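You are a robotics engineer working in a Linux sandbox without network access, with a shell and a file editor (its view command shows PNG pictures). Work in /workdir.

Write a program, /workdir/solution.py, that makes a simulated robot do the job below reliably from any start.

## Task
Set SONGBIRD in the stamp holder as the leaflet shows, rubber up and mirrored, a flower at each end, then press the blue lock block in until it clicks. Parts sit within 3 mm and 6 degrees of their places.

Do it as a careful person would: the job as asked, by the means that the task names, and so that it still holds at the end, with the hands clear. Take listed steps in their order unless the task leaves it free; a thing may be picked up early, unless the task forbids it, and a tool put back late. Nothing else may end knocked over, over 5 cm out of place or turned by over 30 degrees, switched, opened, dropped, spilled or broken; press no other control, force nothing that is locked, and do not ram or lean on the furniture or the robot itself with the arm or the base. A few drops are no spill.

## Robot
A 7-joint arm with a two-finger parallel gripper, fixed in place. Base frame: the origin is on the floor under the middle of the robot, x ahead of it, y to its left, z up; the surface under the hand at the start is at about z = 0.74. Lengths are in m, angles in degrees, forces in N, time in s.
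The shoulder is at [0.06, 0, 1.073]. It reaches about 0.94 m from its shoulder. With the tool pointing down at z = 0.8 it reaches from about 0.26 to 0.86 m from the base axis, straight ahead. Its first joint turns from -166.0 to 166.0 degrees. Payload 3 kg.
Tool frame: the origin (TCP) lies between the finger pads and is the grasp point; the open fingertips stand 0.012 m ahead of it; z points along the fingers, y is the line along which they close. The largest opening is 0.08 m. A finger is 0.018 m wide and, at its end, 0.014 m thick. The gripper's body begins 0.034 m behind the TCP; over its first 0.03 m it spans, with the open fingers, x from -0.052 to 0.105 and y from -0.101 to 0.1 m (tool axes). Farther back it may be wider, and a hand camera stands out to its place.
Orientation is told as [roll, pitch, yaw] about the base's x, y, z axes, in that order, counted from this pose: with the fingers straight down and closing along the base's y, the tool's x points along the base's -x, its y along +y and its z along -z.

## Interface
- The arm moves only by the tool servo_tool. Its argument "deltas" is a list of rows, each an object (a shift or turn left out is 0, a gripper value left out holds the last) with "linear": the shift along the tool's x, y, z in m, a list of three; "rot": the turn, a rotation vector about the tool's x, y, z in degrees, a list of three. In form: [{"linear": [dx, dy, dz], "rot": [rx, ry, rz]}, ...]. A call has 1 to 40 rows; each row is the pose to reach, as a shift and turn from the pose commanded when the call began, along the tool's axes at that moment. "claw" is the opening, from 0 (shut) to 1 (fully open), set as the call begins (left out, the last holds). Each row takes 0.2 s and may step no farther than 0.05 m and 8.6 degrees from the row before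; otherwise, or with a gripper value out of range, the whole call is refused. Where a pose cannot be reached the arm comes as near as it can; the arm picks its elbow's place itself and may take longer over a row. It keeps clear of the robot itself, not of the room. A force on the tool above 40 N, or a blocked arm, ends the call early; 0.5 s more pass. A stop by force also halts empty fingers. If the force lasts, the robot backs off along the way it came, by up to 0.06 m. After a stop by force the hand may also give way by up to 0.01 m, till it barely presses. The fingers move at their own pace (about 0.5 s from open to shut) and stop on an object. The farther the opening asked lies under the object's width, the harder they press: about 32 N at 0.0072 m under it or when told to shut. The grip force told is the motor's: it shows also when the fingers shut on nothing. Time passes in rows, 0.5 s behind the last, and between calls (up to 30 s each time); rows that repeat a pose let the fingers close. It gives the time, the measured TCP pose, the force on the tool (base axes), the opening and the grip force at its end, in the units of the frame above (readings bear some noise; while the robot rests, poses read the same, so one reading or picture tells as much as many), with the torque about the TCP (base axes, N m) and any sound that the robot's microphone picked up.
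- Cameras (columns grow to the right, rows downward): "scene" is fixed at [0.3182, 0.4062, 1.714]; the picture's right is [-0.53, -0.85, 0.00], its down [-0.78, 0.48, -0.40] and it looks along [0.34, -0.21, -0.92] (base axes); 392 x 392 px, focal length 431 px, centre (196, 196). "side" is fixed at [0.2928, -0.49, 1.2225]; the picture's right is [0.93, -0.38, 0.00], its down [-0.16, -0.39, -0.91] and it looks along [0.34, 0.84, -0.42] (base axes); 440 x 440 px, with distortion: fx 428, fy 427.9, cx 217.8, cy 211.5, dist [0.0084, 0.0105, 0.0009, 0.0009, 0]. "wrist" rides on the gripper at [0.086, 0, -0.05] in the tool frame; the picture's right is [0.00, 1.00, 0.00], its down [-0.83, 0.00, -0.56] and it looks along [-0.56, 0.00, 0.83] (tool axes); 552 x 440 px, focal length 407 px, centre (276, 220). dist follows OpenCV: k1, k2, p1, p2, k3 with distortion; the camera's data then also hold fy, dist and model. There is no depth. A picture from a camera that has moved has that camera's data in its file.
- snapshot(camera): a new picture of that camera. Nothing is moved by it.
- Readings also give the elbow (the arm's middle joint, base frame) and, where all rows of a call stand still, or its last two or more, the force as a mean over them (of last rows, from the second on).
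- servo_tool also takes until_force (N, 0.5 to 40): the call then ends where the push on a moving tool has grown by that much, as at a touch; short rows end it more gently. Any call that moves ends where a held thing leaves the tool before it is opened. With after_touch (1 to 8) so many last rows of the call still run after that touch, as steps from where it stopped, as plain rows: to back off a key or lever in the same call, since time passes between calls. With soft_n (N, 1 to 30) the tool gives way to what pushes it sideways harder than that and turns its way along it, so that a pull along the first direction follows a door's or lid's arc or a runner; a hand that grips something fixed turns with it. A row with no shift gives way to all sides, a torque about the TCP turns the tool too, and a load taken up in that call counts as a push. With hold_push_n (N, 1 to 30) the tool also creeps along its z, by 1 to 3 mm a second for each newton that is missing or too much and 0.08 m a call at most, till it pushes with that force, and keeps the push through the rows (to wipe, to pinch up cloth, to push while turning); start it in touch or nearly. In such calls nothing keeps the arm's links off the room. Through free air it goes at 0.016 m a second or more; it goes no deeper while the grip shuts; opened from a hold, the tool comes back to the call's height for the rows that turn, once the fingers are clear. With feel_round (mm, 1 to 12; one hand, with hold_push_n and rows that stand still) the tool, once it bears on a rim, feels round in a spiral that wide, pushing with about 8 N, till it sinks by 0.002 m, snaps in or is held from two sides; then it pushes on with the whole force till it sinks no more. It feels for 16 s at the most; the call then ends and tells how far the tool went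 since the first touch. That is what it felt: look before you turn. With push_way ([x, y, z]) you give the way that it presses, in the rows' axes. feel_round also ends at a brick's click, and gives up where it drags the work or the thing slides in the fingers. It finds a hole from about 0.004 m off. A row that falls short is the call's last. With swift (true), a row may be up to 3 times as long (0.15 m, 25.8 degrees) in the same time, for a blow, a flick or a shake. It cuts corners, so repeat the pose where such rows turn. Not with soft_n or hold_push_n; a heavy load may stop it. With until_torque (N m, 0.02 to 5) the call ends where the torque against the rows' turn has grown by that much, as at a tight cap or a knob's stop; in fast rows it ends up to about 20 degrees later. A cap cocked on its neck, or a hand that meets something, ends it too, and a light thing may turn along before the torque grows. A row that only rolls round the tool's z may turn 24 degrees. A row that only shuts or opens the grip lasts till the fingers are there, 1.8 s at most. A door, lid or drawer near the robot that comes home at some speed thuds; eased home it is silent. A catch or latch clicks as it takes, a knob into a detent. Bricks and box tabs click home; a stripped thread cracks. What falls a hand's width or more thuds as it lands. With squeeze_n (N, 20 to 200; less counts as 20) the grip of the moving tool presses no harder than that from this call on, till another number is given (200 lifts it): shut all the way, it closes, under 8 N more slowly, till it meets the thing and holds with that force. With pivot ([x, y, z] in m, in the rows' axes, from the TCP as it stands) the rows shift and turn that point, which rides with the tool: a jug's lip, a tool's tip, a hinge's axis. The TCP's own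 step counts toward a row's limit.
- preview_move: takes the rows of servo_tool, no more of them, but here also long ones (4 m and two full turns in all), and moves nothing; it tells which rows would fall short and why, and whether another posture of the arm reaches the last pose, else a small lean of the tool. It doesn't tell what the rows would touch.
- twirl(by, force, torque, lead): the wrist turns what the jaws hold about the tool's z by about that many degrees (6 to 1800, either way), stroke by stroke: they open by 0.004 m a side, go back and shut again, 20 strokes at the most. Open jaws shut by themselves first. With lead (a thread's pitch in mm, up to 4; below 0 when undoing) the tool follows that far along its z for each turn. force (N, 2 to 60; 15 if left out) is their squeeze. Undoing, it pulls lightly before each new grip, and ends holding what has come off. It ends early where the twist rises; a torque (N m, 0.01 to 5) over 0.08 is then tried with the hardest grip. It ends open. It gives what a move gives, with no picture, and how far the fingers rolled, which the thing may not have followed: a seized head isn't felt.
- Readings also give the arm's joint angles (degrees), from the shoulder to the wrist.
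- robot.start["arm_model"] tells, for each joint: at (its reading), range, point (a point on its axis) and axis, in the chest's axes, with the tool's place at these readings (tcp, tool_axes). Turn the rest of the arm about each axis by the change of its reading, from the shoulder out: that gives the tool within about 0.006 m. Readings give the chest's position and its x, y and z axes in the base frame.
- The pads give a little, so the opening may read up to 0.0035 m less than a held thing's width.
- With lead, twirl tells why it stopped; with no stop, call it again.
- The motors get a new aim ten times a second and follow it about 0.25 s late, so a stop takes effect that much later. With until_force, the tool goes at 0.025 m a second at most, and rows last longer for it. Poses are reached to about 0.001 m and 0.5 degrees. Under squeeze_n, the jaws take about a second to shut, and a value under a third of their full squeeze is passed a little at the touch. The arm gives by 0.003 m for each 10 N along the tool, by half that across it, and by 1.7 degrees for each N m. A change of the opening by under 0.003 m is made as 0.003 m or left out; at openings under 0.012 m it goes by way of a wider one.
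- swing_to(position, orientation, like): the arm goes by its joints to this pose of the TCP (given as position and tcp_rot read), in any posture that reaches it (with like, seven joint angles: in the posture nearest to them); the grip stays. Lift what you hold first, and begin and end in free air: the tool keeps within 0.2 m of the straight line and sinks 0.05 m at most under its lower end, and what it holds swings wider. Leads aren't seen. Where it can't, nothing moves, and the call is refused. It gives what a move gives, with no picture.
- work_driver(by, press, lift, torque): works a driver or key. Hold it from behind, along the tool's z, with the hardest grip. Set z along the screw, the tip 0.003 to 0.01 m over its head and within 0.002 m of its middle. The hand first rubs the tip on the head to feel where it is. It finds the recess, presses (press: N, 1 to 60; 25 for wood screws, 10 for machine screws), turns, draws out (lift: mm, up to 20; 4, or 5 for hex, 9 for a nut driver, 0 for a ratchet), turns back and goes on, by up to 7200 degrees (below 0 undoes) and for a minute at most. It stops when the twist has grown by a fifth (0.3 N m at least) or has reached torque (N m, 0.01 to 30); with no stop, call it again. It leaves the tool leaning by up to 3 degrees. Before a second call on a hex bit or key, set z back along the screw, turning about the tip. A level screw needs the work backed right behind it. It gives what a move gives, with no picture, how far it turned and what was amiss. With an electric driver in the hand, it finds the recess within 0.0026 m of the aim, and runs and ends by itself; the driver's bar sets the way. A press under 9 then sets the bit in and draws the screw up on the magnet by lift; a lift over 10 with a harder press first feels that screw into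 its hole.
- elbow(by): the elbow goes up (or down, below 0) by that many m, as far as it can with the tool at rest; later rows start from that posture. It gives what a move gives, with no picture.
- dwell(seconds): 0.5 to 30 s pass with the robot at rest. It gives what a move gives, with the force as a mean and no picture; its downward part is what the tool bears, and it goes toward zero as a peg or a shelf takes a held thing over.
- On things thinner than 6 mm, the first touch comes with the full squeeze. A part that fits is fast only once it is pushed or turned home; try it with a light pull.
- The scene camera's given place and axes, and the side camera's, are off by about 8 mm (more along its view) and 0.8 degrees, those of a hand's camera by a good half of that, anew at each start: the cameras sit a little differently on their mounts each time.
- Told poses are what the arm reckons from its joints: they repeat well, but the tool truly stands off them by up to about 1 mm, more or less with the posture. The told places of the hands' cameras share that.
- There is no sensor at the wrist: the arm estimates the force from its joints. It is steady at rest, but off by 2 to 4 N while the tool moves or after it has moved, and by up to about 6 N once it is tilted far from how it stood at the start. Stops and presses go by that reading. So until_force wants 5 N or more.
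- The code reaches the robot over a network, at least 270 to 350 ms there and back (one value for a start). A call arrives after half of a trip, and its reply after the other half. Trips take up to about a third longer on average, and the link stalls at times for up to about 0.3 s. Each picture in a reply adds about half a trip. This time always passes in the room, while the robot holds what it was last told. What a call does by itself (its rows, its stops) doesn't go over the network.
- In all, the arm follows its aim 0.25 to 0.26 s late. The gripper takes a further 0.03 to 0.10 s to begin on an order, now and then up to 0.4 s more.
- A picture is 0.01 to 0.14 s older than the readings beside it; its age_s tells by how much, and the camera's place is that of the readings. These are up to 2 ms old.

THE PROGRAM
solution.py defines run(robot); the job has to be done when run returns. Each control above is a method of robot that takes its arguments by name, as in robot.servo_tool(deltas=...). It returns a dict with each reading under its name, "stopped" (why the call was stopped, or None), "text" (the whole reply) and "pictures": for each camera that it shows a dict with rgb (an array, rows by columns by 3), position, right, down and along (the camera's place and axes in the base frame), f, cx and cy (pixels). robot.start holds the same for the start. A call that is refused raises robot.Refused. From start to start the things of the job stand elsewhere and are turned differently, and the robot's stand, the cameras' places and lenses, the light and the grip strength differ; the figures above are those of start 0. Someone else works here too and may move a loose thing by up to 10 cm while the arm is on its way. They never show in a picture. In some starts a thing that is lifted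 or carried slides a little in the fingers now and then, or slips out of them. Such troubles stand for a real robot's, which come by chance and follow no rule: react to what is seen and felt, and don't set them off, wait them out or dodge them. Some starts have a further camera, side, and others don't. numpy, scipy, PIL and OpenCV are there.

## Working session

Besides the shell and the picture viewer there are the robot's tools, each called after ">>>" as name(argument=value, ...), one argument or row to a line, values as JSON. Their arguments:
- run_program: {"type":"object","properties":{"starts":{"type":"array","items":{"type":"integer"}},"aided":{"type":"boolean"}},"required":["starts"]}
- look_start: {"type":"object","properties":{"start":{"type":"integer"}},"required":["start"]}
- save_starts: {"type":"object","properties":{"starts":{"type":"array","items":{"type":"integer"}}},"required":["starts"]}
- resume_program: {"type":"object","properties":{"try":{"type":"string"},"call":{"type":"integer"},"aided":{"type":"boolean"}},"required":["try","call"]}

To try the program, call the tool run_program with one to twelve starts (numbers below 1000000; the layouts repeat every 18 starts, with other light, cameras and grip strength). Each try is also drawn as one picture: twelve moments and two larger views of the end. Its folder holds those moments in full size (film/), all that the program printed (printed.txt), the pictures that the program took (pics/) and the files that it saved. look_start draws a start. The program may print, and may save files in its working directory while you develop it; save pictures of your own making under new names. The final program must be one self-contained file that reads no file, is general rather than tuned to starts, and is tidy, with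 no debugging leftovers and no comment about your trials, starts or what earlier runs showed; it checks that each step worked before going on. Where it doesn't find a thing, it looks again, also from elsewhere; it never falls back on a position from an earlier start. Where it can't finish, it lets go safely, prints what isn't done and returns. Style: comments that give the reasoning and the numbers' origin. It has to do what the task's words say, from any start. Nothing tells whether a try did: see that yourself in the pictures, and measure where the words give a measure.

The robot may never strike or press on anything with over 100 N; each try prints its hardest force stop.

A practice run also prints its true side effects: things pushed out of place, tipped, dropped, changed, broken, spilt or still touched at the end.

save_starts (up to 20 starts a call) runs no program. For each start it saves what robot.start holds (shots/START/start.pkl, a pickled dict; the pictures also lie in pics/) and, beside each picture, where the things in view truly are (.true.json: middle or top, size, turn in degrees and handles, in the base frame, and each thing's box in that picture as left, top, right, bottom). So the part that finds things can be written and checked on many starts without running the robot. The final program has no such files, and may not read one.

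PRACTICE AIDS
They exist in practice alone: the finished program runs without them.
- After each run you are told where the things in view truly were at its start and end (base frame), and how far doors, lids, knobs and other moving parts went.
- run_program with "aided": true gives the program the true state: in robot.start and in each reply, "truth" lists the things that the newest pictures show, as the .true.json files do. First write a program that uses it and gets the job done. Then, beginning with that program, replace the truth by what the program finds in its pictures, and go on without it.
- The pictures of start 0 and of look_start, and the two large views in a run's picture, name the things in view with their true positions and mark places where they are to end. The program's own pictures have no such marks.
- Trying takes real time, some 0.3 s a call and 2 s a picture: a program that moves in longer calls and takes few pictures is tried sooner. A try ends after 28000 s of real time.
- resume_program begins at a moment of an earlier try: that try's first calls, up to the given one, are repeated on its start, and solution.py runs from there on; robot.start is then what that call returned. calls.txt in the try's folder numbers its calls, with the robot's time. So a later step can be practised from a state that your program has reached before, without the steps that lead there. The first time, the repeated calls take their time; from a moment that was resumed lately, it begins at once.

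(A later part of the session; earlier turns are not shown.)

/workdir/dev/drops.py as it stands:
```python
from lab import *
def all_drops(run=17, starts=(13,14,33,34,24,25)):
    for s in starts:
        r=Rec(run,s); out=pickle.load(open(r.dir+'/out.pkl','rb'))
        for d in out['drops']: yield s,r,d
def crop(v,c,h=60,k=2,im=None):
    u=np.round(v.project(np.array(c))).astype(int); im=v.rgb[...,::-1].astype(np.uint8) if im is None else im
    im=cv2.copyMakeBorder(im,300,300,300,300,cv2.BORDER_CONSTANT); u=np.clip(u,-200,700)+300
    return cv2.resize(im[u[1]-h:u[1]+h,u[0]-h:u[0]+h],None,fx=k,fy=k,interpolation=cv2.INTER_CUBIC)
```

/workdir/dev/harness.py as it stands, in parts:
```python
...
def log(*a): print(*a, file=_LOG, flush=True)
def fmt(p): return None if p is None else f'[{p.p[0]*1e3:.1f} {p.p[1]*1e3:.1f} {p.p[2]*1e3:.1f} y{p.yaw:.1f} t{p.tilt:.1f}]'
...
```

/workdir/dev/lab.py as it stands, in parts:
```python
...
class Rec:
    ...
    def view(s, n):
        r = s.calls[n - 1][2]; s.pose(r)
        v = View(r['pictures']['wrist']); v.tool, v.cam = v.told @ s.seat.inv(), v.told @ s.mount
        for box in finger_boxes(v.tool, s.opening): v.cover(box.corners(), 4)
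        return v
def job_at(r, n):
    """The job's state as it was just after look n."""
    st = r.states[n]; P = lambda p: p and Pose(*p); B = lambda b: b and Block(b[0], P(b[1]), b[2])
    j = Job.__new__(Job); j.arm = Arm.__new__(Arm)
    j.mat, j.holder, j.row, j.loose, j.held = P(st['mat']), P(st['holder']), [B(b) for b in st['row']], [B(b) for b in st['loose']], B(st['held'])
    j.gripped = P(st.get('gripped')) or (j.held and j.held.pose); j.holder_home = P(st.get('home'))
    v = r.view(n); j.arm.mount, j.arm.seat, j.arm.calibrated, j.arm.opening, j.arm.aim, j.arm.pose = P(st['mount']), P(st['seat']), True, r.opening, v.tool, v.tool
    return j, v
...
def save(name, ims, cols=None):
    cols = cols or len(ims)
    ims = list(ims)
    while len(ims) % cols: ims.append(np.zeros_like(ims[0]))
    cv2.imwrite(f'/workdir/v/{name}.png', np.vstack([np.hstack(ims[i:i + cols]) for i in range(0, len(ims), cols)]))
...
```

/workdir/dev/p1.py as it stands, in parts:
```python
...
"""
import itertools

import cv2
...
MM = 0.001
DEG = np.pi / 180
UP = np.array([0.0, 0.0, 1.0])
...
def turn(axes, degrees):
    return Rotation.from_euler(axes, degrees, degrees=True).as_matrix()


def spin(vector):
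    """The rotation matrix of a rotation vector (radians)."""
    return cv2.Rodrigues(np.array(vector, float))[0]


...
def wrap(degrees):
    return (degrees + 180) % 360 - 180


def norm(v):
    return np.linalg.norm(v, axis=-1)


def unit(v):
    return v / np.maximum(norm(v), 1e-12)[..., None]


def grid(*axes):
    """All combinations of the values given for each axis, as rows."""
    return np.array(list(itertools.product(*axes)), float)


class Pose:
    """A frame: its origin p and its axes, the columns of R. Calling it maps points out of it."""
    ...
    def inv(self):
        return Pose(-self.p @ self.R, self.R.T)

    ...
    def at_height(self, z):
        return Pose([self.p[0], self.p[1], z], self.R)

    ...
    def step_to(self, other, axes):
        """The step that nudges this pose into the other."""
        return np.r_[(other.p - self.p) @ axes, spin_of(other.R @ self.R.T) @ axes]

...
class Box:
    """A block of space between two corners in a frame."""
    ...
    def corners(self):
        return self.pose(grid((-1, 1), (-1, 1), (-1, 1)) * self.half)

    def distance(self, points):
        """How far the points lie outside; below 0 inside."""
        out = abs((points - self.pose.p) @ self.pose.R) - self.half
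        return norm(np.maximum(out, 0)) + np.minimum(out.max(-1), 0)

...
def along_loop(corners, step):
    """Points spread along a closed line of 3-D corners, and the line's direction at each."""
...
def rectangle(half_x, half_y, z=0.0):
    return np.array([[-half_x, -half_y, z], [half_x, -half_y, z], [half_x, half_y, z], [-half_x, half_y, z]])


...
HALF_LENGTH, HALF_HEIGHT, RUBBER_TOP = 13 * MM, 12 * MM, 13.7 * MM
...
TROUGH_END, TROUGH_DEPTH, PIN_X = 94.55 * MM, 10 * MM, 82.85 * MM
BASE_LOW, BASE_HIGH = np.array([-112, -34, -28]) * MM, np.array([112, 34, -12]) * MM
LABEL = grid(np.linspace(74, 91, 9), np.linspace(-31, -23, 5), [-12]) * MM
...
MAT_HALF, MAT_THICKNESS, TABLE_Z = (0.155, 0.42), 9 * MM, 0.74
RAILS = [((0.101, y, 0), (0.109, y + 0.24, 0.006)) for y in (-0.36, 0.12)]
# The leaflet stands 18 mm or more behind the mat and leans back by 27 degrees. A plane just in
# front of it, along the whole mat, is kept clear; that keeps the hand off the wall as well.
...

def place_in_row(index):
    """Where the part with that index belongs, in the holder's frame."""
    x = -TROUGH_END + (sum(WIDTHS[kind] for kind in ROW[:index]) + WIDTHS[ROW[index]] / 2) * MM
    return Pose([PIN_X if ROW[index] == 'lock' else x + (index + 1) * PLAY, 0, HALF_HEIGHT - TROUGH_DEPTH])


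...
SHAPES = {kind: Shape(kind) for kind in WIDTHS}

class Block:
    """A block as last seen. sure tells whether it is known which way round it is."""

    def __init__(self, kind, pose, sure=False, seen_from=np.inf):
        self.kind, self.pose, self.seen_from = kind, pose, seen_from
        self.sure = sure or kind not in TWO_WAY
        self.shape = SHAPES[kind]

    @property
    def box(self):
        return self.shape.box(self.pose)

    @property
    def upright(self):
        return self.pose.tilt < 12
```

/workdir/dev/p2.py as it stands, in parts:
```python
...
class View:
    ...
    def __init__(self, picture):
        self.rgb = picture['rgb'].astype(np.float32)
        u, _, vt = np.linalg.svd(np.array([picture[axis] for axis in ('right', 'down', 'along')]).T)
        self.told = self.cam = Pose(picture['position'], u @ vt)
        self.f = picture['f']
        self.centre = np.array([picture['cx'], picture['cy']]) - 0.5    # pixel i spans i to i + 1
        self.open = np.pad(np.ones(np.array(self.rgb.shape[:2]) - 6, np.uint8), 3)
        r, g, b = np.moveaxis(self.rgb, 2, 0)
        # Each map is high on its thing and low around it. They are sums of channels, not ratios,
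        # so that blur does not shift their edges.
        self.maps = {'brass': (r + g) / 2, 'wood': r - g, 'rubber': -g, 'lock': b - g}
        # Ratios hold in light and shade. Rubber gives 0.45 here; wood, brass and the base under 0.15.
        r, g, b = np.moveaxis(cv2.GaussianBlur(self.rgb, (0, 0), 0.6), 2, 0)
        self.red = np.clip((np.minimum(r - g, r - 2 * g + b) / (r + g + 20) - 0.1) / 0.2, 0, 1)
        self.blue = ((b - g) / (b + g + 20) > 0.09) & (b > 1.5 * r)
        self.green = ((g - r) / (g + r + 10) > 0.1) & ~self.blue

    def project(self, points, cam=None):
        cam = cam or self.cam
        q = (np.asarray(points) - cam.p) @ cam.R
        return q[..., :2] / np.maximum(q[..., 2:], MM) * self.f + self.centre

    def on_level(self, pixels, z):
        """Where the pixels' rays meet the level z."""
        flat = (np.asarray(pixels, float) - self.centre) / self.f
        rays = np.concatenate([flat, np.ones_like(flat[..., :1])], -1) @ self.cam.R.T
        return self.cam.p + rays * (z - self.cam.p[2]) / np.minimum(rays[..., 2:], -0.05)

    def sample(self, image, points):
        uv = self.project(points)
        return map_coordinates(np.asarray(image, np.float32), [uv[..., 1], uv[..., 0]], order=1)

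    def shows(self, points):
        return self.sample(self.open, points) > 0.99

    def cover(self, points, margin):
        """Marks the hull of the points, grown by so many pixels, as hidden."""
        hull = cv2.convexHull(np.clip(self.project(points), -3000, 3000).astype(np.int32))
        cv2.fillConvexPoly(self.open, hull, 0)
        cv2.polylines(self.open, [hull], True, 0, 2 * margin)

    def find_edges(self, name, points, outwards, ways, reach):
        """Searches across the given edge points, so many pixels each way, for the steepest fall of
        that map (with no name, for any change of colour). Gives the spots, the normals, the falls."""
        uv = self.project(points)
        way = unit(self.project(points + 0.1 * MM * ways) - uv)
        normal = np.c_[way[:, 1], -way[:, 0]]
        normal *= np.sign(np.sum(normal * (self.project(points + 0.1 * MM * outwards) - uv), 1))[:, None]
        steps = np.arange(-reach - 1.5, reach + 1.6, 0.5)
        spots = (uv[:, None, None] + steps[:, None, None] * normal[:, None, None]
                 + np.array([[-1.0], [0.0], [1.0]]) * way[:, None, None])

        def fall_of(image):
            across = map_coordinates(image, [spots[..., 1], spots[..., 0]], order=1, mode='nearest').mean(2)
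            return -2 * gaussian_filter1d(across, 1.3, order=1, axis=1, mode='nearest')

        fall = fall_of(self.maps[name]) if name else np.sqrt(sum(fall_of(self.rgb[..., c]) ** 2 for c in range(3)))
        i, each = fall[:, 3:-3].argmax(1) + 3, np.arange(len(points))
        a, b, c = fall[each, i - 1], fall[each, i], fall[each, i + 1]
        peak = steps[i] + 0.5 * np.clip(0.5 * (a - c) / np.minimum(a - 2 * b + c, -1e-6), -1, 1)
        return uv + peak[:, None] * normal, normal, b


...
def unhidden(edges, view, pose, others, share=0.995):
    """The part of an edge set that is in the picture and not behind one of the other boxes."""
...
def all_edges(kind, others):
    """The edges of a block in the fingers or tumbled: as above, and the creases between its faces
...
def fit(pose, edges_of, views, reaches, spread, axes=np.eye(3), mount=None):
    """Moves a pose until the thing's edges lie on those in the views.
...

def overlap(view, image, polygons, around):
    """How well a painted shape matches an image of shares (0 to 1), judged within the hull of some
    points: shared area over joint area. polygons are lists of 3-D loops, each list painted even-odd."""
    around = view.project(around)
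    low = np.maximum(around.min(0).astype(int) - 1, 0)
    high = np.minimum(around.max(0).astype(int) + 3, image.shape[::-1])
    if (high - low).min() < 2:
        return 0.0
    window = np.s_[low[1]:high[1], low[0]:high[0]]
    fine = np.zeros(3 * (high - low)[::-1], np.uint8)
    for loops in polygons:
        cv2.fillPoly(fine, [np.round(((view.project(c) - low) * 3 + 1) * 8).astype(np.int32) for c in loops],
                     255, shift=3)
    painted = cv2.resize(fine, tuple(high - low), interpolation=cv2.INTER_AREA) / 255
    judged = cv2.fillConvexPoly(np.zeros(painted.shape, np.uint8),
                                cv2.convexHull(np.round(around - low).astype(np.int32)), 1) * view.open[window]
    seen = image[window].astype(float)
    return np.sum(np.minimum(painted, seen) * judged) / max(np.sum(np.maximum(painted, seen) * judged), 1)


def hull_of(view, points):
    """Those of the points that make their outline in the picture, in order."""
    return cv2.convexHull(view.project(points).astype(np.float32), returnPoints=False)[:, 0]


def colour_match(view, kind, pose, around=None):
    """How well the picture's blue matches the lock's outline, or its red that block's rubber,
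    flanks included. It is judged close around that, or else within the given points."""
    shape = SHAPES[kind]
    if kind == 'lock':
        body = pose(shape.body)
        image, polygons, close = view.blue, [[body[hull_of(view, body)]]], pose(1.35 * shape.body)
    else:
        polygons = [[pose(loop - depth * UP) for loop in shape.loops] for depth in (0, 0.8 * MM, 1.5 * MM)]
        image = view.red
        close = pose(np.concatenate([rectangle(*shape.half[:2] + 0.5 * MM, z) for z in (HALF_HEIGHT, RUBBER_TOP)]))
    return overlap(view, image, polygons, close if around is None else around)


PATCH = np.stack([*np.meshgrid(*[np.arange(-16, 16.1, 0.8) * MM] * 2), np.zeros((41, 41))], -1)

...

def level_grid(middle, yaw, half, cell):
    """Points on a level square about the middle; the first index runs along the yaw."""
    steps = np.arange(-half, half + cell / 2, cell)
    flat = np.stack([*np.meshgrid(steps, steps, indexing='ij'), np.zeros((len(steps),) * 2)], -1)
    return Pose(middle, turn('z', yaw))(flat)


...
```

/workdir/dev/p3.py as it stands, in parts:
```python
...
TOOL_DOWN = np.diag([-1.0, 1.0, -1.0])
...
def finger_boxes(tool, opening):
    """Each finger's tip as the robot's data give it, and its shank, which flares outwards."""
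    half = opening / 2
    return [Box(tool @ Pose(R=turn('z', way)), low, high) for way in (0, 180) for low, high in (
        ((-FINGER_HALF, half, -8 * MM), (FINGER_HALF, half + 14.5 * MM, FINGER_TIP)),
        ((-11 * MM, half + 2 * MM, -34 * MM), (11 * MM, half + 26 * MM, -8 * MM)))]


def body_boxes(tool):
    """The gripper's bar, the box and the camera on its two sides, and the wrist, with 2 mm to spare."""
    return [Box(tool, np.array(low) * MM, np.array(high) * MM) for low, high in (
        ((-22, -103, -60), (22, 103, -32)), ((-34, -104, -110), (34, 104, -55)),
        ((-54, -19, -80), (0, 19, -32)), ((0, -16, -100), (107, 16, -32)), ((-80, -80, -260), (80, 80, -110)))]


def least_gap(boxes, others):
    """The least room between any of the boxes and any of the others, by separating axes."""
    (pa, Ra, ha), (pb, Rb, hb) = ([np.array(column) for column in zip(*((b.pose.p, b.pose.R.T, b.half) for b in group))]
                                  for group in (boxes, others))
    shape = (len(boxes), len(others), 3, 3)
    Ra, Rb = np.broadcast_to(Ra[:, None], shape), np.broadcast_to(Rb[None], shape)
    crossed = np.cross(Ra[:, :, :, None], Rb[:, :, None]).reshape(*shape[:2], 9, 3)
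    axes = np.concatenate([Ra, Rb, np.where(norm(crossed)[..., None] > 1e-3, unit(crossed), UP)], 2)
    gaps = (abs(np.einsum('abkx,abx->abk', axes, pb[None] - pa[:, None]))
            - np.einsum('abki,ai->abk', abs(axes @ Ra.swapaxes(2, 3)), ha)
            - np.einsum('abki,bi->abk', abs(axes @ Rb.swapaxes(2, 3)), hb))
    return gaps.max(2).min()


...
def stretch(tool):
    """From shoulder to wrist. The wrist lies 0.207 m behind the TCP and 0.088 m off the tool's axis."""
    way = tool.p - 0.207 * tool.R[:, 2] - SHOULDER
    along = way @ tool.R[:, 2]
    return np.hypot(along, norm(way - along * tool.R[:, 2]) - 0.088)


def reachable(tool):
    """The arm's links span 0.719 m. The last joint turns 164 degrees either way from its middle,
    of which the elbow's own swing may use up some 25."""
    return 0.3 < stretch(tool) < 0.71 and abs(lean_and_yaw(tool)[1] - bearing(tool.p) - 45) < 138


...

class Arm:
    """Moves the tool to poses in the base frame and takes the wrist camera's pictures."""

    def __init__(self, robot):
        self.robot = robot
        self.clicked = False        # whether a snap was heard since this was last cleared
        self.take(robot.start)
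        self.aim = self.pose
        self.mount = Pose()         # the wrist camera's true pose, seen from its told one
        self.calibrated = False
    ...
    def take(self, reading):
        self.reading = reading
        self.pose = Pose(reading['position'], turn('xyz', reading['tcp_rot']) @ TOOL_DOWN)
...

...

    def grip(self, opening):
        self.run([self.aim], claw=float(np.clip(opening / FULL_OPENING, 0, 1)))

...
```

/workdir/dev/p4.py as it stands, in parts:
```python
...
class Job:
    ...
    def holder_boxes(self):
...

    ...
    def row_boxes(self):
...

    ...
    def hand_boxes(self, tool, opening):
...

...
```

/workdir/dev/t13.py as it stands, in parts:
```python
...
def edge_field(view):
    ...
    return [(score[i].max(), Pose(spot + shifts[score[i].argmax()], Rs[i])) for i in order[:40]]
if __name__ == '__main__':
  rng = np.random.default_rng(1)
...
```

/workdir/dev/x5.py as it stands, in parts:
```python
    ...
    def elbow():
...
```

View /workdir/v/a.png

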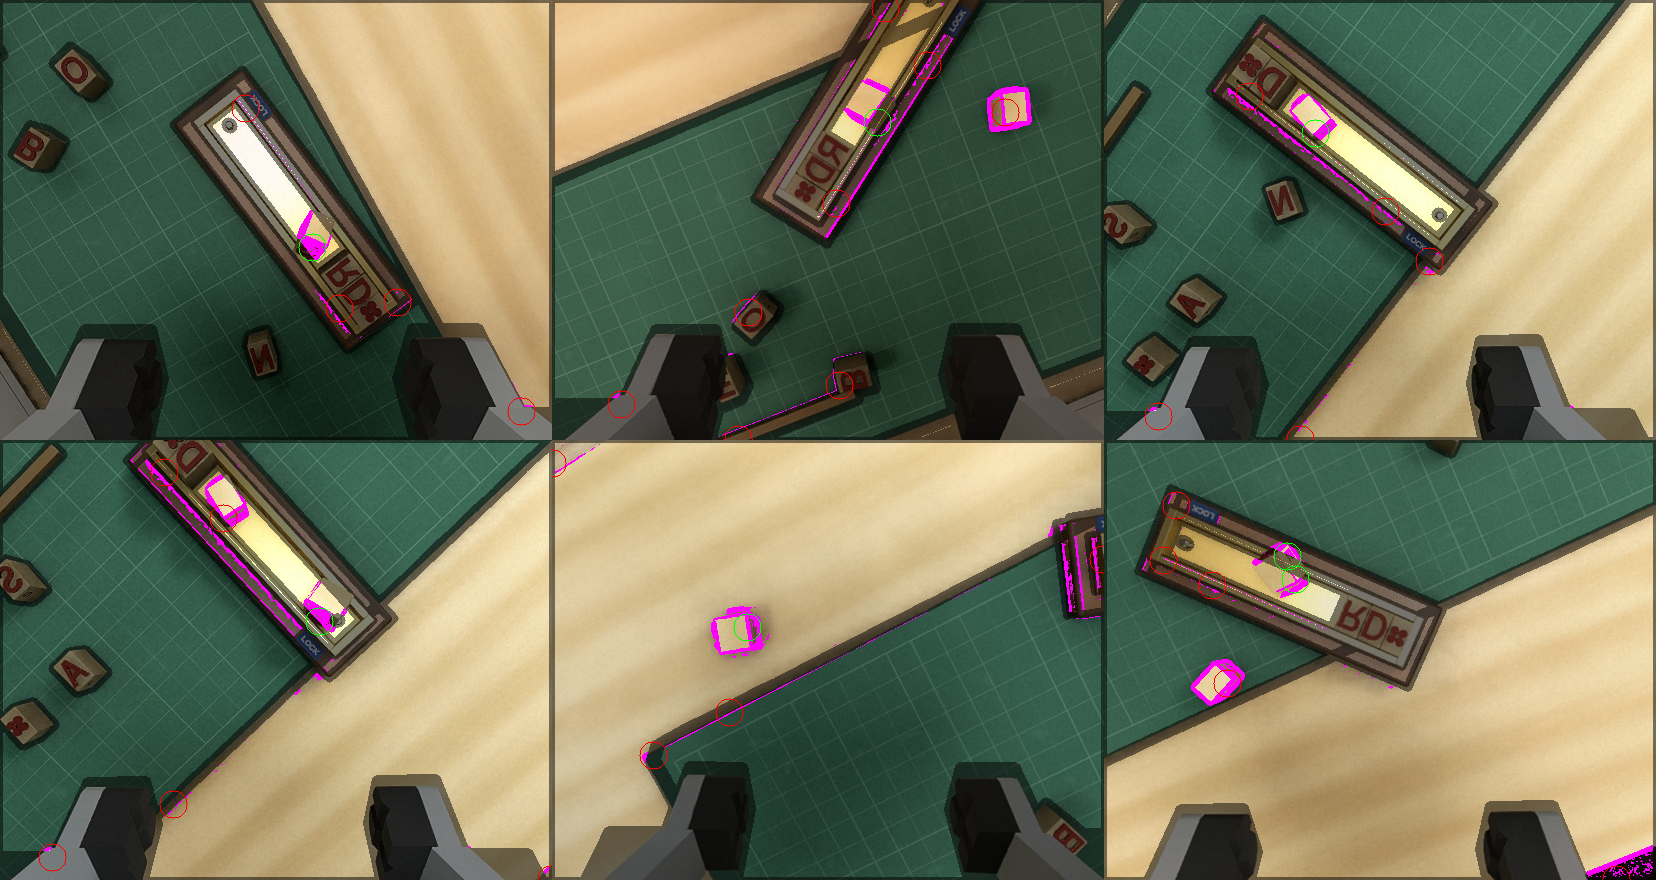

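```bash
cd /workdir/dev; cat > t15.py <<'EOF'
from t13 import *
def odd_spots(view):
    field = edge_field(view)
    shade = (80 * np.log(cv2.GaussianBlur(view.rgb, (0, 0), 0.8) / 20 + 1)).astype(np.uint8)
    lines = (cv2.Canny(shade, LO, HI, L2gradient=True) > 0) & (view.open > 0) & (cv2.erode(view.green.astype(np.uint8), np.ones((5, 5), np.uint8)) == 0)
    field = lines * field / np.maximum(abs(field), 1e-6)
    size = 13 * MM * view.f / (view.cam.p[2] - 0.76)
    blur = lambda x: cv2.GaussianBlur(x.astype(np.float32), (0, 0), size)
    dens = (blur(lines) - np.hypot(blur(field.real), blur(field.imag))) * size
    peaks = np.argwhere((dens == cv2.dilate(dens, np.ones((31, 31), np.uint8))) & (dens > 0.08))
    return sorted([(dens[y, x], (x, y)) for y, x in peaks], reverse=True), lines
def strays(j, view):
    for box in [b.box for b in j.loose] + j.row_boxes() + [Box(j.mat, *rail) for rail in RAILS]:
        view.cover(box.corners(), 6)
    view.cover(j.holder(LABEL), 6); view.cover(j.holder(grid([PIN_X], [0], (0, -TROUGH_DEPTH))), 8)
    for side in (-1, 1):
        view.cover(j.holder(grid(side * np.array([TROUGH_END, BASE_HIGH[0]]), (-0.034, 0.034), (-0.028, 0))), 4)
    for p in along_loop(j.mat(rectangle(*MAT_HALF)), 4*MM)[0]:
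        if min(b.distance(p) for b in j.holder_boxes()) > 0: view.cover([p, p - MAT_THICKNESS * UP], 6)
    view.cover(j.mat(grid((0.168, 0.3), (-0.5, 0.5), [-0.009])), 1)
    out, mask = odd_spots(view)
    im = view.rgb[..., ::-1].astype(np.uint8).copy(); im[view.open == 0] //= 2; im[mask] = (255, 0, 255)
    return out, im
LO,HI=15,30
if __name__ == '__main__':
  ims = []; prev = {}
  for s, r, d in all_drops():
    t = d['truth']; c = np.array(t['centre']); j, v = job_at(r, d['wide']); sh=v.shows(c[None])
    T = [np.array(x['centre']) for x in r.calls[d['wide'] - 1][2]['truth'] if 'block' in x['name']]
    out, im = strays(j, v)
    res = []
    for sc, uv in out:
        e = norm(v.on_level(uv, c[2]) - c) / MM; other = min(norm(v.on_level(uv, x[2]) - x) for x in T) / MM
        res.append(f'{sc:.2f}:' + (f'HIT{e:.0f}' if e < 16 else 'blk' if other < 18 else 'FALSE'))
        cv2.circle(im, tuple(int(x) for x in uv), 14, (0, 255, 0) if e < 16 else (0, 0, 255), 1)
    print(s, d['kind'], sh, ' '.join(res))
    if (s, d['kind']) in [(13,'G'),(14,'N'),(33,'G'),(33,'O'),(24,'N'),(34,'S')]: ims.append(im)
  save('a', ims, 3)
EOF
python3 t15.py
```

```text
13 G [ True] 1.77:HIT4 0.08:FALSE
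13 N [ True] 2.58:blk 1.14:HIT10
13 S [ True] 1.87:blk 1.36:HIT3
13 I [ True] 0.96:blk 0.60:HIT7 0.16:FALSE 0.14:FALSE
13 lock [ True] 1.95:blk 1.71:blk 1.35:HIT6
13 B [ True] 1.42:blk 1.37:HIT7 1.00:blk
14 G [ True] 1.24:HIT6
14 N [ True] 1.44:HIT11 0.93:blk 0.09:FALSE
14 O [False] 1.99:blk 1.78:FALSE 1.06:blk 0.19:blk
14 S [False] 1.55:HIT7 0.37:FALSE
14 I [ True] 1.15:blk 0.62:HIT6 0.33:FALSE 0.13:blk
14 lock [ True] 0.59:HIT9 0.59:HIT8
14 B [ True] 1.58:HIT9 1.14:blk 0.18:blk 0.08:FALSE
14 flower [ True] 1.54:FALSE 1.06:HIT7 0.83:blk
33 G [ True] 1.44:HIT10 0.10:FALSE
33 O [ True] 1.66:HIT13 1.56:blk
33 S [ True] 1.88:HIT12
33 I [ True] 0.85:HIT6
33 lock [ True] 1.40:HIT12
33 flower [ True] 1.09:HIT8 0.92:blk 0.09:FALSE
34 G [ True] 0.73:FALSE 0.71:HIT9 0.15:FALSE
34 N [ True] 1.08:blk 0.96:HIT9
34 S [ True] 1.22:HIT10
34 lock [ True] 1.42:blk 0.71:HIT9
34 B [ True] 1.54:HIT6
34 flower [ True] 1.34:blk 1.17:HIT9 0.82:FALSE
24 G [ True] 0.89:HIT11 0.10:FALSE 0.08:FALSE
24 N [ True] 3.13:FALSE 1.53:HIT6 1.39:blk 0.08:FALSE
24 O [ True] 1.61:blk 1.14:blk
24 S [ True] 1.53:HIT9
24 lock [ True] 1.16:blk 1.13:HIT4
24 B [ True] 1.71:HIT11 1.34:blk 0.94:FALSE 0.56:FALSE
24 flower [ True] 0.55:HIT7 0.31:blk
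25 N [False] 1.07:HIT14 0.80:FALSE 0.19:FALSE 0.11:FALSE 0.10:FALSE
25 O [ True] 1.16:HIT12 0.09:FALSE 0.09:FALSE 0.09:FALSE
25 S [ True] 1.08:HIT9
25 I [ True] 1.30:blk 0.63:HIT5
25 lock [ True] 1.41:blk 1.20:HIT8
```

```bash
cd /workdir/dev; mkdir -p old; cp p1.py p2.py p3.py p4.py old/; python3 - <<'EOF'
p=open('p1.py').read()
p=p.replace("import itertools\n","import functools\nimport itertools\nfrom collections import namedtuple\n")
a=p.index("# The leaflet stands 18 mm"); b=p.index("def place_in_row")
p=p[:a]+'''# The leaflet, an A3 sheet, stands somewhere 15 mm or more behind the mat and leans back by 27
# degrees. The walls are farther than 0.17 m behind the mat and 0.19 m from its ends.
LEAFLET_FOOT, LEAFLET_HALF, LEAFLET_LEAN = 0.170, 0.21, 27
WALLS = [((0.325, -2, -1), (1, 2, 2)), ((-0.15, 0.61, -1), (1, 2, 2)), ((-0.15, -2, -1), (1, -0.61, 2))]


'''+p[b:]
p=p.replace('''class Block:
''','''def resting_face(shape, up):
    """The outward normal of the face that a block falls on if the vertical runs so in its frame,
    and how far its middle is then towards tipping over, from 0 (flat) to 1 (on the balance)."""
    shares = abs(up) / shape.half
    most = shares.max(-1, keepdims=True)
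    return -np.sign(up) * (shares == most), np.median(shares, -1) / most[..., 0]


def settled(shape, pose, level):
    """The pose in which a block, let go like that, comes to lie on that level."""
    face = resting_face(shape, pose.R[2])[0]
    axis = np.cross(pose.R @ face, -UP)
    return Pose(pose.p, spin(unit(axis) * np.arcsin(norm(axis))) @ pose.R).at_height(level + abs(face) @ shape.half)


class Block:
''')
open('p1.py','w').write(p)

p=open('p2.py').read()
p=p.replace("'rubber': -g, 'lock': b - g}","'rubber': -g, 'lock': b - g, 'paper': b}")
p=p.replace('''    def find_edges(self''','''    def edge_field(self):
        """The edges as complex numbers of length 0 to 1 and of twice their normal's angle, so that
        light to dark counts like dark to light. A change of 3 % a pixel gives half the length."""
        down, right = np.gradient(np.log(cv2.GaussianBlur(self.rgb, (0, 0), 0.8) + 20), axis=(0, 1))
        field = np.mean((right + 1j * down) ** 2, 2)
        return field / (abs(field) + 0.03 ** 2) * self.open

    def find_edges(self''')
a=p.index("def overlap("); b=p.index("PATCH = ")
p=p[:a]+'''def overlap(view, image, polygons, around):
    """The shared and the joint area of a painted shape and an image of shares (0 to 1), within the
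    hull of some points. polygons are lists of 3-D loops, each list painted even-odd."""
    around = view.project(around)
    low = np.maximum(around.min(0).astype(int) - 1, 0)
    high = np.minimum(around.max(0).astype(int) + 3, image.shape[::-1])
    if (high - low).min() < 2:
        return 0, 0
    window = np.s_[low[1]:high[1], low[0]:high[0]]
    fine = np.zeros(3 * (high - low)[::-1], np.uint8)
    for loops in polygons:
        cv2.fillPoly(fine, [np.round(((view.project(c) - low) * 3 + 1) * 8).astype(np.int32) for c in loops],
                     255, shift=3)
    painted = cv2.resize(fine, tuple(high - low), interpolation=cv2.INTER_AREA) / 255
    judged = cv2.fillConvexPoly(np.zeros(painted.shape, np.uint8),
                                cv2.convexHull(np.round(around - low).astype(np.int32)), 1) * view.open[window]
    seen = image[window].astype(float)
    return np.sum(np.minimum(painted, seen) * judged), np.sum(np.maximum(painted, seen) * judged)


def hull_of(view, points):
    """Those of the points that make their outline in the picture, in order."""
    return cv2.convexHull(view.project(points).astype(np.float32), returnPoints=False)[:, 0]


def colour_areas(view, kind, pose, whole):
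    """The shared and the joint area of the picture's blue and the lock's outline, or of its red and
    that block's rubber, flanks included. That is judged on the rubber's face, or on the whole block."""
    shape = SHAPES[kind]
    if kind == 'lock':
        body = pose(shape.body)
        return overlap(view, view.blue, [[body[hull_of(view, body)]]], pose(1.35 * shape.body))
    depths = (0, 0.8 * MM, 1.5 * MM) if pose.inv()(view.cam.p)[2] > HALF_HEIGHT else ()
    levels = (-HALF_HEIGHT if whole else HALF_HEIGHT, RUBBER_TOP)
    return overlap(view, view.red, [[pose(loop - depth * UP) for loop in shape.loops] for depth in depths],
                   pose(np.concatenate([rectangle(*shape.half[:2] + 0.5 * MM, z) for z in levels])))


def colour_match(view, kind, pose):
    shared, joint = colour_areas(view, kind, pose, False)
    return shared / max(joint, 1)


'''+p[b:]
a=p.index("def level_grid(")
p=p[:a]+'''def blurred(field, pixels):
    return cv2.GaussianBlur(field.real, (0, 0), pixels) + 1j * cv2.GaussianBlur(field.imag, (0, 0), pixels)


def odd_spots(view, z):
    """Spots on that level where the picture's open part has sharp edges of more than one direction
    within a block's width, the clearest first. The mat's lines and long straight edges don't count."""
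    shade = (80 * np.log(cv2.GaussianBlur(view.rgb, (0, 0), 0.8) / 20 + 1)).astype(np.uint8)
    green = cv2.erode(view.green.astype(np.uint8), np.ones((5, 5), np.uint8))
    field = view.edge_field() * (cv2.Canny(shade, 15, 30, L2gradient=True) > 0) * (green == 0)
    field /= np.maximum(abs(field), 1e-6)
    size = HALF_LENGTH * view.f / (view.cam.p[2] - z)
    mixed = (cv2.GaussianBlur(abs(field), (0, 0), size) - abs(blurred(field, size))) * size
    # A block gives 0.5 to 2.5; what is left of the known things stays under 0.35.
    peaks = np.argwhere((mixed == cv2.dilate(mixed, np.ones((31, 31), np.uint8))) & (mixed > 0.35))
    return view.on_level(peaks[np.argsort(-mixed[tuple(peaks.T)]), ::-1], z)


def rough_poses(views, shape, spot):
    """The ten likeliest poses of a block near the spot, by how well its edges lie along those in the
    views. The turns tried are about 10 degrees apart, the places 4 mm; the blur bridges that."""
    turns = Rotation.random(3000, random_state=0).as_matrix()
    shifts = grid(*[range(-16, 17, 4)] * 3) * MM
    a, b, *normals = np.einsum('rij,ekj->krei', turns, shape.edges)
    score = np.zeros((len(turns), len(shifts)))
    for view in views:
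        field = blurred(view.edge_field(), 2.5).astype(np.complex64)
        stride = [1, field.shape[1]]
        in_sight = np.sum(normals * (view.cam.p - spot - a), -1).max(0) > 0
        start, end = view.project(spot + a), view.project(spot + b)
        way = (end - start) @ [1, -1j]
        weights = -way ** 2 / np.maximum(abs(way), 1e-6) * in_sight
        weights = (weights / np.sqrt(abs(weights).sum(1, keepdims=True))).astype(np.complex64)
        moves = np.round(view.project(spot + shifts) - view.project(spot)).astype(int) @ stride
        for share, edge in itertools.product((0.15, 0.38, 0.62, 0.85), range(len(shape.edges))):
            at = np.round(start[:, edge] + share * (end - start)[:, edge]).astype(int) @ stride
            score += (weights[:, edge, None] * field.take(at[:, None] + moves, mode='clip')).real
    return [Pose(spot + shifts[score[i].argmax()], turns[i]) for i in np.argsort(-score.max(1))[:10]]


def read_tumbled(views, kind, spot, others):
    """The pose of a block that lies any way up near the spot, and how well that fits: 1.1 or more
    if it is true. The body is found first, then which of its 24 like turns shows the rubber as seen."""
    edges = all_edges(kind, others)

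    def fitted(guess):
        pose, _, support = fit(guess, edges, views, (8, 5, 3, 1.5), (5, 5, 5, 10, 10, 10))
        shared, joint = np.sum([colour_areas(view, kind, pose, True) for view in views], 0)
        # Upside down it shows no red, and none is due; 50 pixels on both sides make that a match.
        return support.mean(), (shared + 50) / (joint + 50), pose

    body = max(map(fitted, rough_poses(views, SHAPES[kind], spot)), key=lambda found: found[0])[2]
    support, match, pose = max((fitted(body @ Pose(R=R)) for R in Rotation.create_group('O').as_matrix()),
                               key=lambda found: found[0] + found[1] / 2)
    log('tumbled', kind, round(support, 2), round(match, 2), fmt(pose))  # DEV
    return support + match / 2, pose


'''+p[a:]
p+='''

def find_leaflet(views, mat):
    """The leaflet's pose (the middle of its foot, z up the sheet), or None. Its foot and the lowest
    0.1 m of its sides stand against the table, which has less blue in it than paper."""
    points, ways = along_loop(np.array([[0, y * LEAFLET_HALF, z] for y, z in ((-1, 0), (1, 0), (1, 0.1), (-1, 0.1))]), 5 * MM)
    points, ways = points[points[:, 2] < 0.099], ways[points[:, 2] < 0.099]
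    outwards = np.cross(ways, [1, 0, 0])
    guesses = [mat @ Pose([x * MM, y * MM, -MAT_THICKNESS], turn('yz', [LEAFLET_LEAN, yaw]))
               for x, y, yaw in grid(range(166, 215, 4), range(-180, 181, 6), range(-8, 9))]
    inside, outside = (np.array([pose(points + by * outwards) for pose in guesses]) for by in (-4 * MM, 4 * MM))
    steps = sum(np.log((view.sample(view.maps['paper'], inside) + 10) / (view.sample(view.maps['paper'], outside) + 10))
                .clip(-0.25, 0.25) * view.shows(inside) * view.shows(outside) for view in views)
    pose, _, support = fit(guesses[steps.sum(1).argmax()],
                           lambda view, at: [unhidden(('paper', points, outwards, ways), view, at, ())],
                           views, (5, 3, 2), (5, 5, 1, 0.3, 0.5, 2), mat.R)
    log('leaflet', fmt(mat.inv() @ pose), support)  # DEV
    return pose if support.min() > 0.7 else None
'''
open('p2.py','w').write(p)
EOF
cat > t16.py <<'EOF'
from drops import *
import time
for s in (13,14,33,34,24,25):
    r=Rec(17,s); out=pickle.load(open(r.dir+'/out.pkl','rb')); j,_=job_at(r,out['leaf'][0])
    t0=time.time(); L=find_leaflet([r.view(n) for n in out['leaf']], j.mat)
    t=[t for t in r.calls[out['leaf'][0]-1][2]['truth'] if 'leaflet' in t['name']][0]
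    foot=Pose(t['centre'],turn('z',t['yaw']+90))([-0.0965,0,-0.133])
    print(s, L and ((L.p-foot)@j.mat.R/MM, round(wrap(L.yaw-t['yaw']-90),1)), '%.1f'%(time.time()-t0))
for s, r, d in all_drops():
    t = d['truth']; c = np.array(t['centre']); views = [r.view(n) for n in d['close']]
    j, v = job_at(r, d['close'][0]); others = j.row_boxes() + j.holder_boxes()[:1] + [b.box for b in j.loose]
    for v in views:
        for box in j.row_boxes()+[b.box for b in j.loose if norm(b.pose.p-c)>0.015]: v.cover(box.corners(),2)
    rng=np.random.default_rng(s); t0=time.time()
    print(s, t['tilt'], end=' ')
    sc,p=read_tumbled(views,d['kind'],c+rng.uniform(-1,1,3)*.013,others)
    if abs(p.tilt-t['tilt'])>6 or norm(p.p-c)>0.0045: print('   BAD', (p.p-c)/MM)
print(time.time()-t0)
EOF
python3 t16.py
```

```text
leaflet [177.9 0.7 -7.3 y-0.0 t26.8] [0.84 0.98]
13 (array([ 1.97, -0.54,  1.73]), np.float64(-0.0)) 1.1
leaflet [188.9 34.5 -6.4 y2.4 t26.8] [0.89 1.  ]
14 (array([3.38, 0.3 , 3.2 ]), np.float64(-0.2)) 1.0
leaflet [179.3 34.3 -7.4 y-1.3 t26.6] [0.97 1.  ]
33 (array([2.66, 0.81, 1.17]), np.float64(-0.3)) 1.1
leaflet [202.2 54.4 -6.9 y7.1 t27.1] [0.77 0.75]
34 (array([1.27, 0.38, 1.99]), np.float64(-0.2)) 1.0
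leaflet [186.0 -72.8 -7.6 y-0.9 t27.1] [1.   0.99]
24 (array([2.39, 0.29, 0.64]), np.float64(-0.6)) 1.0
leaflet [177.8 -2.1 -5.9 y-0.1 t26.9] [1. 1.]
25 (array([1.71, 0.46, 3.13]), np.float64(-0.1)) 1.0
13 52 tumbled G 0.87 0.89 [431.3 444.5 783.8 y171.2 t52.0]
13 90 tumbled N 0.92 0.79 [308.1 532.3 757.1 y43.4 t89.6]
13 90 tumbled S 0.94 0.68 [500.3 226.9 747.7 y-45.5 t89.1]
13 90 tumbled I 0.95 0.67 [328.3 633.6 754.2 y-82.9 t89.6]
13 90 tumbled lock 0.86 0.96 [673.8 180.9 759.8 y73.9 t89.8]
13 51 tumbled B 0.86 0.89 [156.5 626.3 753.3 y-89.5 t51.9]
14 90 tumbled G 0.77 0.82 [601.3 252.2 762.1 y-107.1 t89.6]
14 90 tumbled N 0.84 0.68 [556.8 151.3 779.3 y-147.1 t88.7]
14 90 tumbled O 0.9 0.32 [324.3 167.3 748.1 y-52.5 t90.7]
14 90 tumbled S 0.93 0.8 [354.0 -115.6 747.2 y-142.7 t88.5]
14 90 tumbled I 0.9 0.71 [599.4 458.8 751.0 y83.9 t90.3]
14 90 tumbled lock 0.98 0.96 [565.8 -76.0 758.7 y-154.3 t89.4]
14 90 tumbled B 0.96 0.66 [446.8 468.5 745.9 y-11.6 t90.0]
14 90 tumbled flower 0.91 0.85 [666.8 -98.0 759.7 y-3.3 t89.8]
33 90 tumbled G 0.9 0.8 [700.0 126.6 779.2 y78.3 t89.7]
33 62 tumbled O 0.9 0.76 [598.1 124.7 781.9 y-58.3 t62.1]
33 90 tumbled S 0.85 0.81 [422.8 -167.1 747.3 y87.1 t88.7]
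33 90 tumbled I 0.96 0.48 [668.4 381.8 754.1 y79.4 t89.4]
33 90 tumbled lock 0.88 0.87 [545.7 -249.7 752.5 y174.4 t89.7]
33 90 tumbled flower 0.87 0.83 [654.7 225.6 756.0 y70.6 t90.4]
34 90 tumbled G 0.94 0.82 [584.4 167.9 758.4 y98.7 t90.3]
34 90 tumbled N 0.82 0.76 [607.6 248.9 762.8 y32.0 t90.1]
34 90 tumbled S 0.89 0.73 [420.0 -89.3 748.8 y24.2 t90.2]
34 90 tumbled lock 0.79 0.96 [578.8 -83.6 760.9 y34.8 t90.3]
34 90 tumbled B 0.81 0.74 [473.6 648.9 748.8 y-159.9 t90.1]
34 90 tumbled flower 0.89 0.79 [682.1 357.2 762.5 y-126.9 t89.6]
24 180 tumbled G 0.95 1.0 [525.4 330.6 761.9 y23.6 t179.3]
24 66 tumbled N 0.88 0.79 [580.1 247.5 783.4 y-48.0 t67.0]
24 90 tumbled O 0.83 0.6 [602.3 201.2 757.4 y168.9 t89.5]
24 90 tumbled S 0.83 0.8 [469.5 -91.1 747.3 y61.8 t90.2]
24 180 tumbled lock 0.94 0.97 [647.6 -135.5 760.7 y-32.5 t179.7]
24 180 tumbled B 0.92 1.0 [439.8 575.6 753.2 y-63.9 t179.5]
24 90 tumbled flower 0.89 0.78 [737.6 31.0 755.7 y-42.7 t90.5]
25 0 tumbled N 0.8 0.89 [297.4 236.5 751.9 y-34.3 t0.2]
25 180 tumbled O 0.95 1.0 [454.9 294.2 753.7 y-113.1 t179.6]
25 90 tumbled S 0.85 0.79 [468.7 41.9 747.7 y6.1 t90.0]
25 90 tumbled I 0.87 0.82 [586.1 479.1 754.0 y62.6 t90.7]
25 180 tumbled lock 0.95 0.96 [542.8 -88.2 761.0 y-18.3 t179.7]
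5.427391052246094
```

```bash
cd /workdir/dev; python3 - <<'EOF'
p=open('p2.py').read()
p=p.replace('''    """The pose of a block that lies any way up near the spot, and how well that fits: 1.1 or more
    if it is true. The body is found first, then which of its 24 like turns shows the rubber as seen."""''','''    """The score and the pose of a block that lies any way up near the spot, or None. Its body is
    found first, then which of that body's 24 like turns shows the rubber as the views do."""''')
p=p.replace("    return support + match / 2, pose\n","    return (support + match / 2, pose) if support > 0.68 else None\n")
open('p2.py','w').write(p)

p=open('p3.py').read()
p=p.replace('''def least_gap(''','''def hand_boxes(tool, opening):
    return finger_boxes(tool, opening) + body_boxes(tool)


def least_gap(''')
p=p.replace("return 0.3 < stretch(tool) < 0.71 and","return 0.3 < stretch(tool) < 0.714 and")
p=p.replace('''class Arm:
''','''Grip = namedtuple('Grip', 'cost tool opening pose')     # pose is that of the block
PAD = grid(np.arange(-8, 9, 2), [0], np.arange(-7, 12, 2)) * MM
HAND_CORNERS = np.concatenate([box.corners() for box in hand_boxes(Pose(), 0.03)])
LEANS = np.arange(-55, 56)
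LEANING_UPS = np.array([(turn('y', lean) @ TOOL_DOWN)[2] for lean in LEANS])    # the vertical in the tool's frame


def quarter_turns(face):
    """How many it takes to stand a block up that lies on the face with that normal."""
    return 1 + face[..., 2]


def best_release(shape, in_hand):
    """The cost and the lean of the hand with which a block held like that is best let go on the mat.
    The hand leans only so far before it meets the mat, but a block that is well past its balance
    falls the rest of the way. Each quarter turn that it then lacks to stand upright costs 100."""
    faces, tipping = resting_face(shape, LEANING_UPS @ in_hand.R)
    room = (LEANING_UPS @ HAND_CORNERS.T).min(1) - (LEANING_UPS @ in_hand(shape.body).T).min(1)
    costs = np.where((room > 1.5 * MM) & (tipping < 0.65), 100 * quarter_turns(faces) + 20 * tipping, np.inf)
    return costs.min(), LEANS[costs.argmin()]


@functools.lru_cache(None)
def ways_to_grip(kind, up):
    """The ways to take a block from above if the vertical runs so in its frame, best first: by any
    pair of faces, off its middle, and leaning to gain reach or room or to stand it up. Gives each
    one's cost and the tool's pose in the block's frame."""
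    shape, up, ways = SHAPES[kind], np.array(up), []
    lowest = (shape.body @ up).min()
    for across in np.r_[np.eye(3), -np.eye(3)]:
        if abs(across @ up) > 0.65:
            continue
        down = unit(across * (across @ up) - up)
        frame = Pose(R=np.c_[np.cross(across, down), across, down])
        for lean in range(-55, 56, 5):
            R = turn('y', lean)
            for shift, rise in grid(range(-12, 13, 3), range(0, 22, 2)):
                tool = frame @ Pose([shift * MM, 0, -rise * MM], R)
                share = np.mean(np.all(abs(tool(PAD)) < shape.half, 1))
                if share > 0.2 and (tool(HAND_CORNERS) @ up).min() > lowest + 1.5 * MM:
                    # Up to 0.6 of the pad on the block is a gain; a pad on the rubber is a last resort.
                    cost = abs(lean) / 10 + abs(shift) / 6 + 20 * abs(share - 0.6) + 8 * abs(across[2])
                    ways.append((cost + best_release(shape, tool.inv())[0], tool))
    return sorted(ways, key=lambda way: way[0])


class Arm:
''')
p=p.replace('''    def grip(self''','''    def raise_elbow(self):
        """The elbow drifts aside as the hand turns, by some 15 degrees of the third joint for each
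        quarter turn. Left so, it ends at a joint's limit, and the told poses lose their accuracy."""
        for _ in range(2):
            if abs(self.reading['joint angles'][2]) > 20:
                self.take(self.robot.elbow(by=0.3))
                log('   elbow', np.array(self.reading['joint angles']).round().astype(int), self.aim.step_to(self.pose, np.eye(3)) / np.repeat([MM, DEG], 3))  # DEV
                self.aim = self.pose

    def grip(self''')
open('p3.py','w').write(p)
EOF
cat > t17.py <<'EOF'
from lab import *
import time
for kind in ('I','flower','O','lock'):
    for up in ((0,0,1),(1,0,0),(0,1,0),(0,0,-1)):
        t0=time.time(); W=ways_to_grip(kind,up); c,t=W[0]
        rc,lean=best_release(SHAPES[kind],t.inv())
        print(kind,up,len(W),sum(w[0]<100*(c//100+1) for w in W),'%.1f'%c,'pick lean %.0f'%np.degrees(np.arcsin(t.R[:,0]@up)),'tcp',t.p/MM,'share %.2f'%np.mean(np.all(abs(t(PAD)) < SHAPES[kind].half, 1)),'release %.1f'%rc,lean,'%.1fs'%(time.time()-t0))
EOF
python3 t17.py
```

```text
I (0, 0, 1) 3214 3214 0.0 pick lean 0 tcp [ 0.  0. 12.] share 0.60 release 0.0 0 0.4s
I (1, 0, 0) 454 454 104.0 pick lean 0 tcp [10.  0.  0.] share 0.40 release 100.0 0 0.2s
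I (0, 1, 0) 3726 613 8.3 pick lean -25 tcp [ 0. 12.  6.] share 0.61 release 4.6 51 0.4s
I (0, 0, -1) 3214 1816 108.8 pick lean -10 tcp [ 3.  0. -6.] share 0.56 release 106.4 45 0.4s
flower (0, 0, 1) 3598 3598 0.0 pick lean 0 tcp [ 0.  0. 12.] share 0.60 release 0.0 0 0.5s
flower (1, 0, 0) 1574 45 16.5 pick lean -25 tcp [12.  0.  6.] share 0.37 release 8.4 50 0.3s
flower (0, 1, 0) 4174 613 8.3 pick lean -25 tcp [ 0. 12.  6.] share 0.61 release 4.6 51 0.5s
flower (0, 0, -1) 3598 1896 108.1 pick lean -25 tcp [  3.   0. -10.] share 0.58 release 104.7 45 0.5s
O (0, 0, 1) 3846 3846 0.0 pick lean 0 tcp [ 0.  0. 12.] share 0.60 release 0.0 0 0.5s
O (1, 0, 0) 2454 132 11.8 pick lean -25 tcp [10.  0.  3.] share 0.58 release 8.3 47 0.4s
O (0, 1, 0) 4410 613 8.3 pick lean -25 tcp [ 0. 12.  6.] share 0.61 release 4.6 51 0.5s
O (0, 0, -1) 3846 1812 108.5 pick lean -25 tcp [ 6.  0. -8.] share 0.61 release 104.8 48 0.5s
lock (0, 0, 1) 3988 3988 0.0 pick lean 0 tcp [ 0.  0. 12.] share 0.60 release 0.0 0 0.5s
lock (1, 0, 0) 3432 273 10.0 pick lean -25 tcp [10.  0.  6.] share 0.61 release 6.3 49 0.4s
lock (0, 1, 0) 4596 618 8.3 pick lean -25 tcp [ 0. 12.  6.] share 0.61 release 4.6 51 0.5s
lock (0, 0, -1) 3988 1798 108.8 pick lean -25 tcp [  3.   0. -12.] share 0.59 release 105.6 48 0.5s
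```

```bash
cd /workdir/dev; python3 - <<'EOF'
p=open('p3.py').read()
a=p.index("        for lean in range(-55, 56, 5):"); b=p.index("    return sorted(ways")
p=p[:a]+'''        for lean in range(-56, 57, 4):
            R = frame.R @ turn('y', lean)
            deepest = lowest + 1.8 * MM - (HAND_CORNERS @ R.T @ up).min()
            for shift, rise in grid(range(-12, 13, 3), range(0, 22, 2)):
                tool = Pose(frame([shift * MM, 0, -deepest - rise * MM]), R)
                share = np.mean(np.all(abs(tool(PAD)) < shape.half, 1))
                if share > 0.2:
                    # With 0.6 of the pad on it the block is held well; a pad on the rubber is a last resort.
                    cost = abs(lean) / 10 + abs(shift) / 6 + 20 * abs(share - 0.6) + 8 * abs(across[2])
                    ways.append((cost + best_release(shape, tool.inv())[0], tool))
'''+p[b:]
open('p3.py','w').write(p)
EOF
python3 t17.py | head -8
```

```text
I (0, 0, 1) 4296 4296 0.0 pick lean 0 tcp [ 0.   0.  11.8] share 0.60 release 0.0 0 0.4s
I (1, 0, 0) 800 1 22.7 pick lean -24 tcp [10.92  0.    9.  ] share 0.24 release 11.7 51 0.2s
I (0, 1, 0) 4928 793 8.2 pick lean -28 tcp [ 0.   12.78  6.  ] share 0.58 release 3.9 50 0.4s
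I (0, 0, -1) 4296 2358 108.4 pick lean -28 tcp [  0.    -6.   -11.78] share 0.60 release 104.6 50 0.4s
flower (0, 0, 1) 4792 4792 0.0 pick lean 0 tcp [ 0.   0.  11.8] share 0.60 release 0.0 0 0.4s
flower (1, 0, 0) 2206 62 14.7 pick lean -24 tcp [8.72 0.   6.  ] share 0.51 release 9.5 49 0.3s
flower (0, 1, 0) 5498 793 8.2 pick lean -28 tcp [ 0.   12.78  6.  ] share 0.58 release 3.9 50 0.5s
flower (0, 0, -1) 4792 2454 108.3 pick lean -24 tcp [ 6.    0.   -4.42] share 0.61 release 104.7 46 0.4s
```

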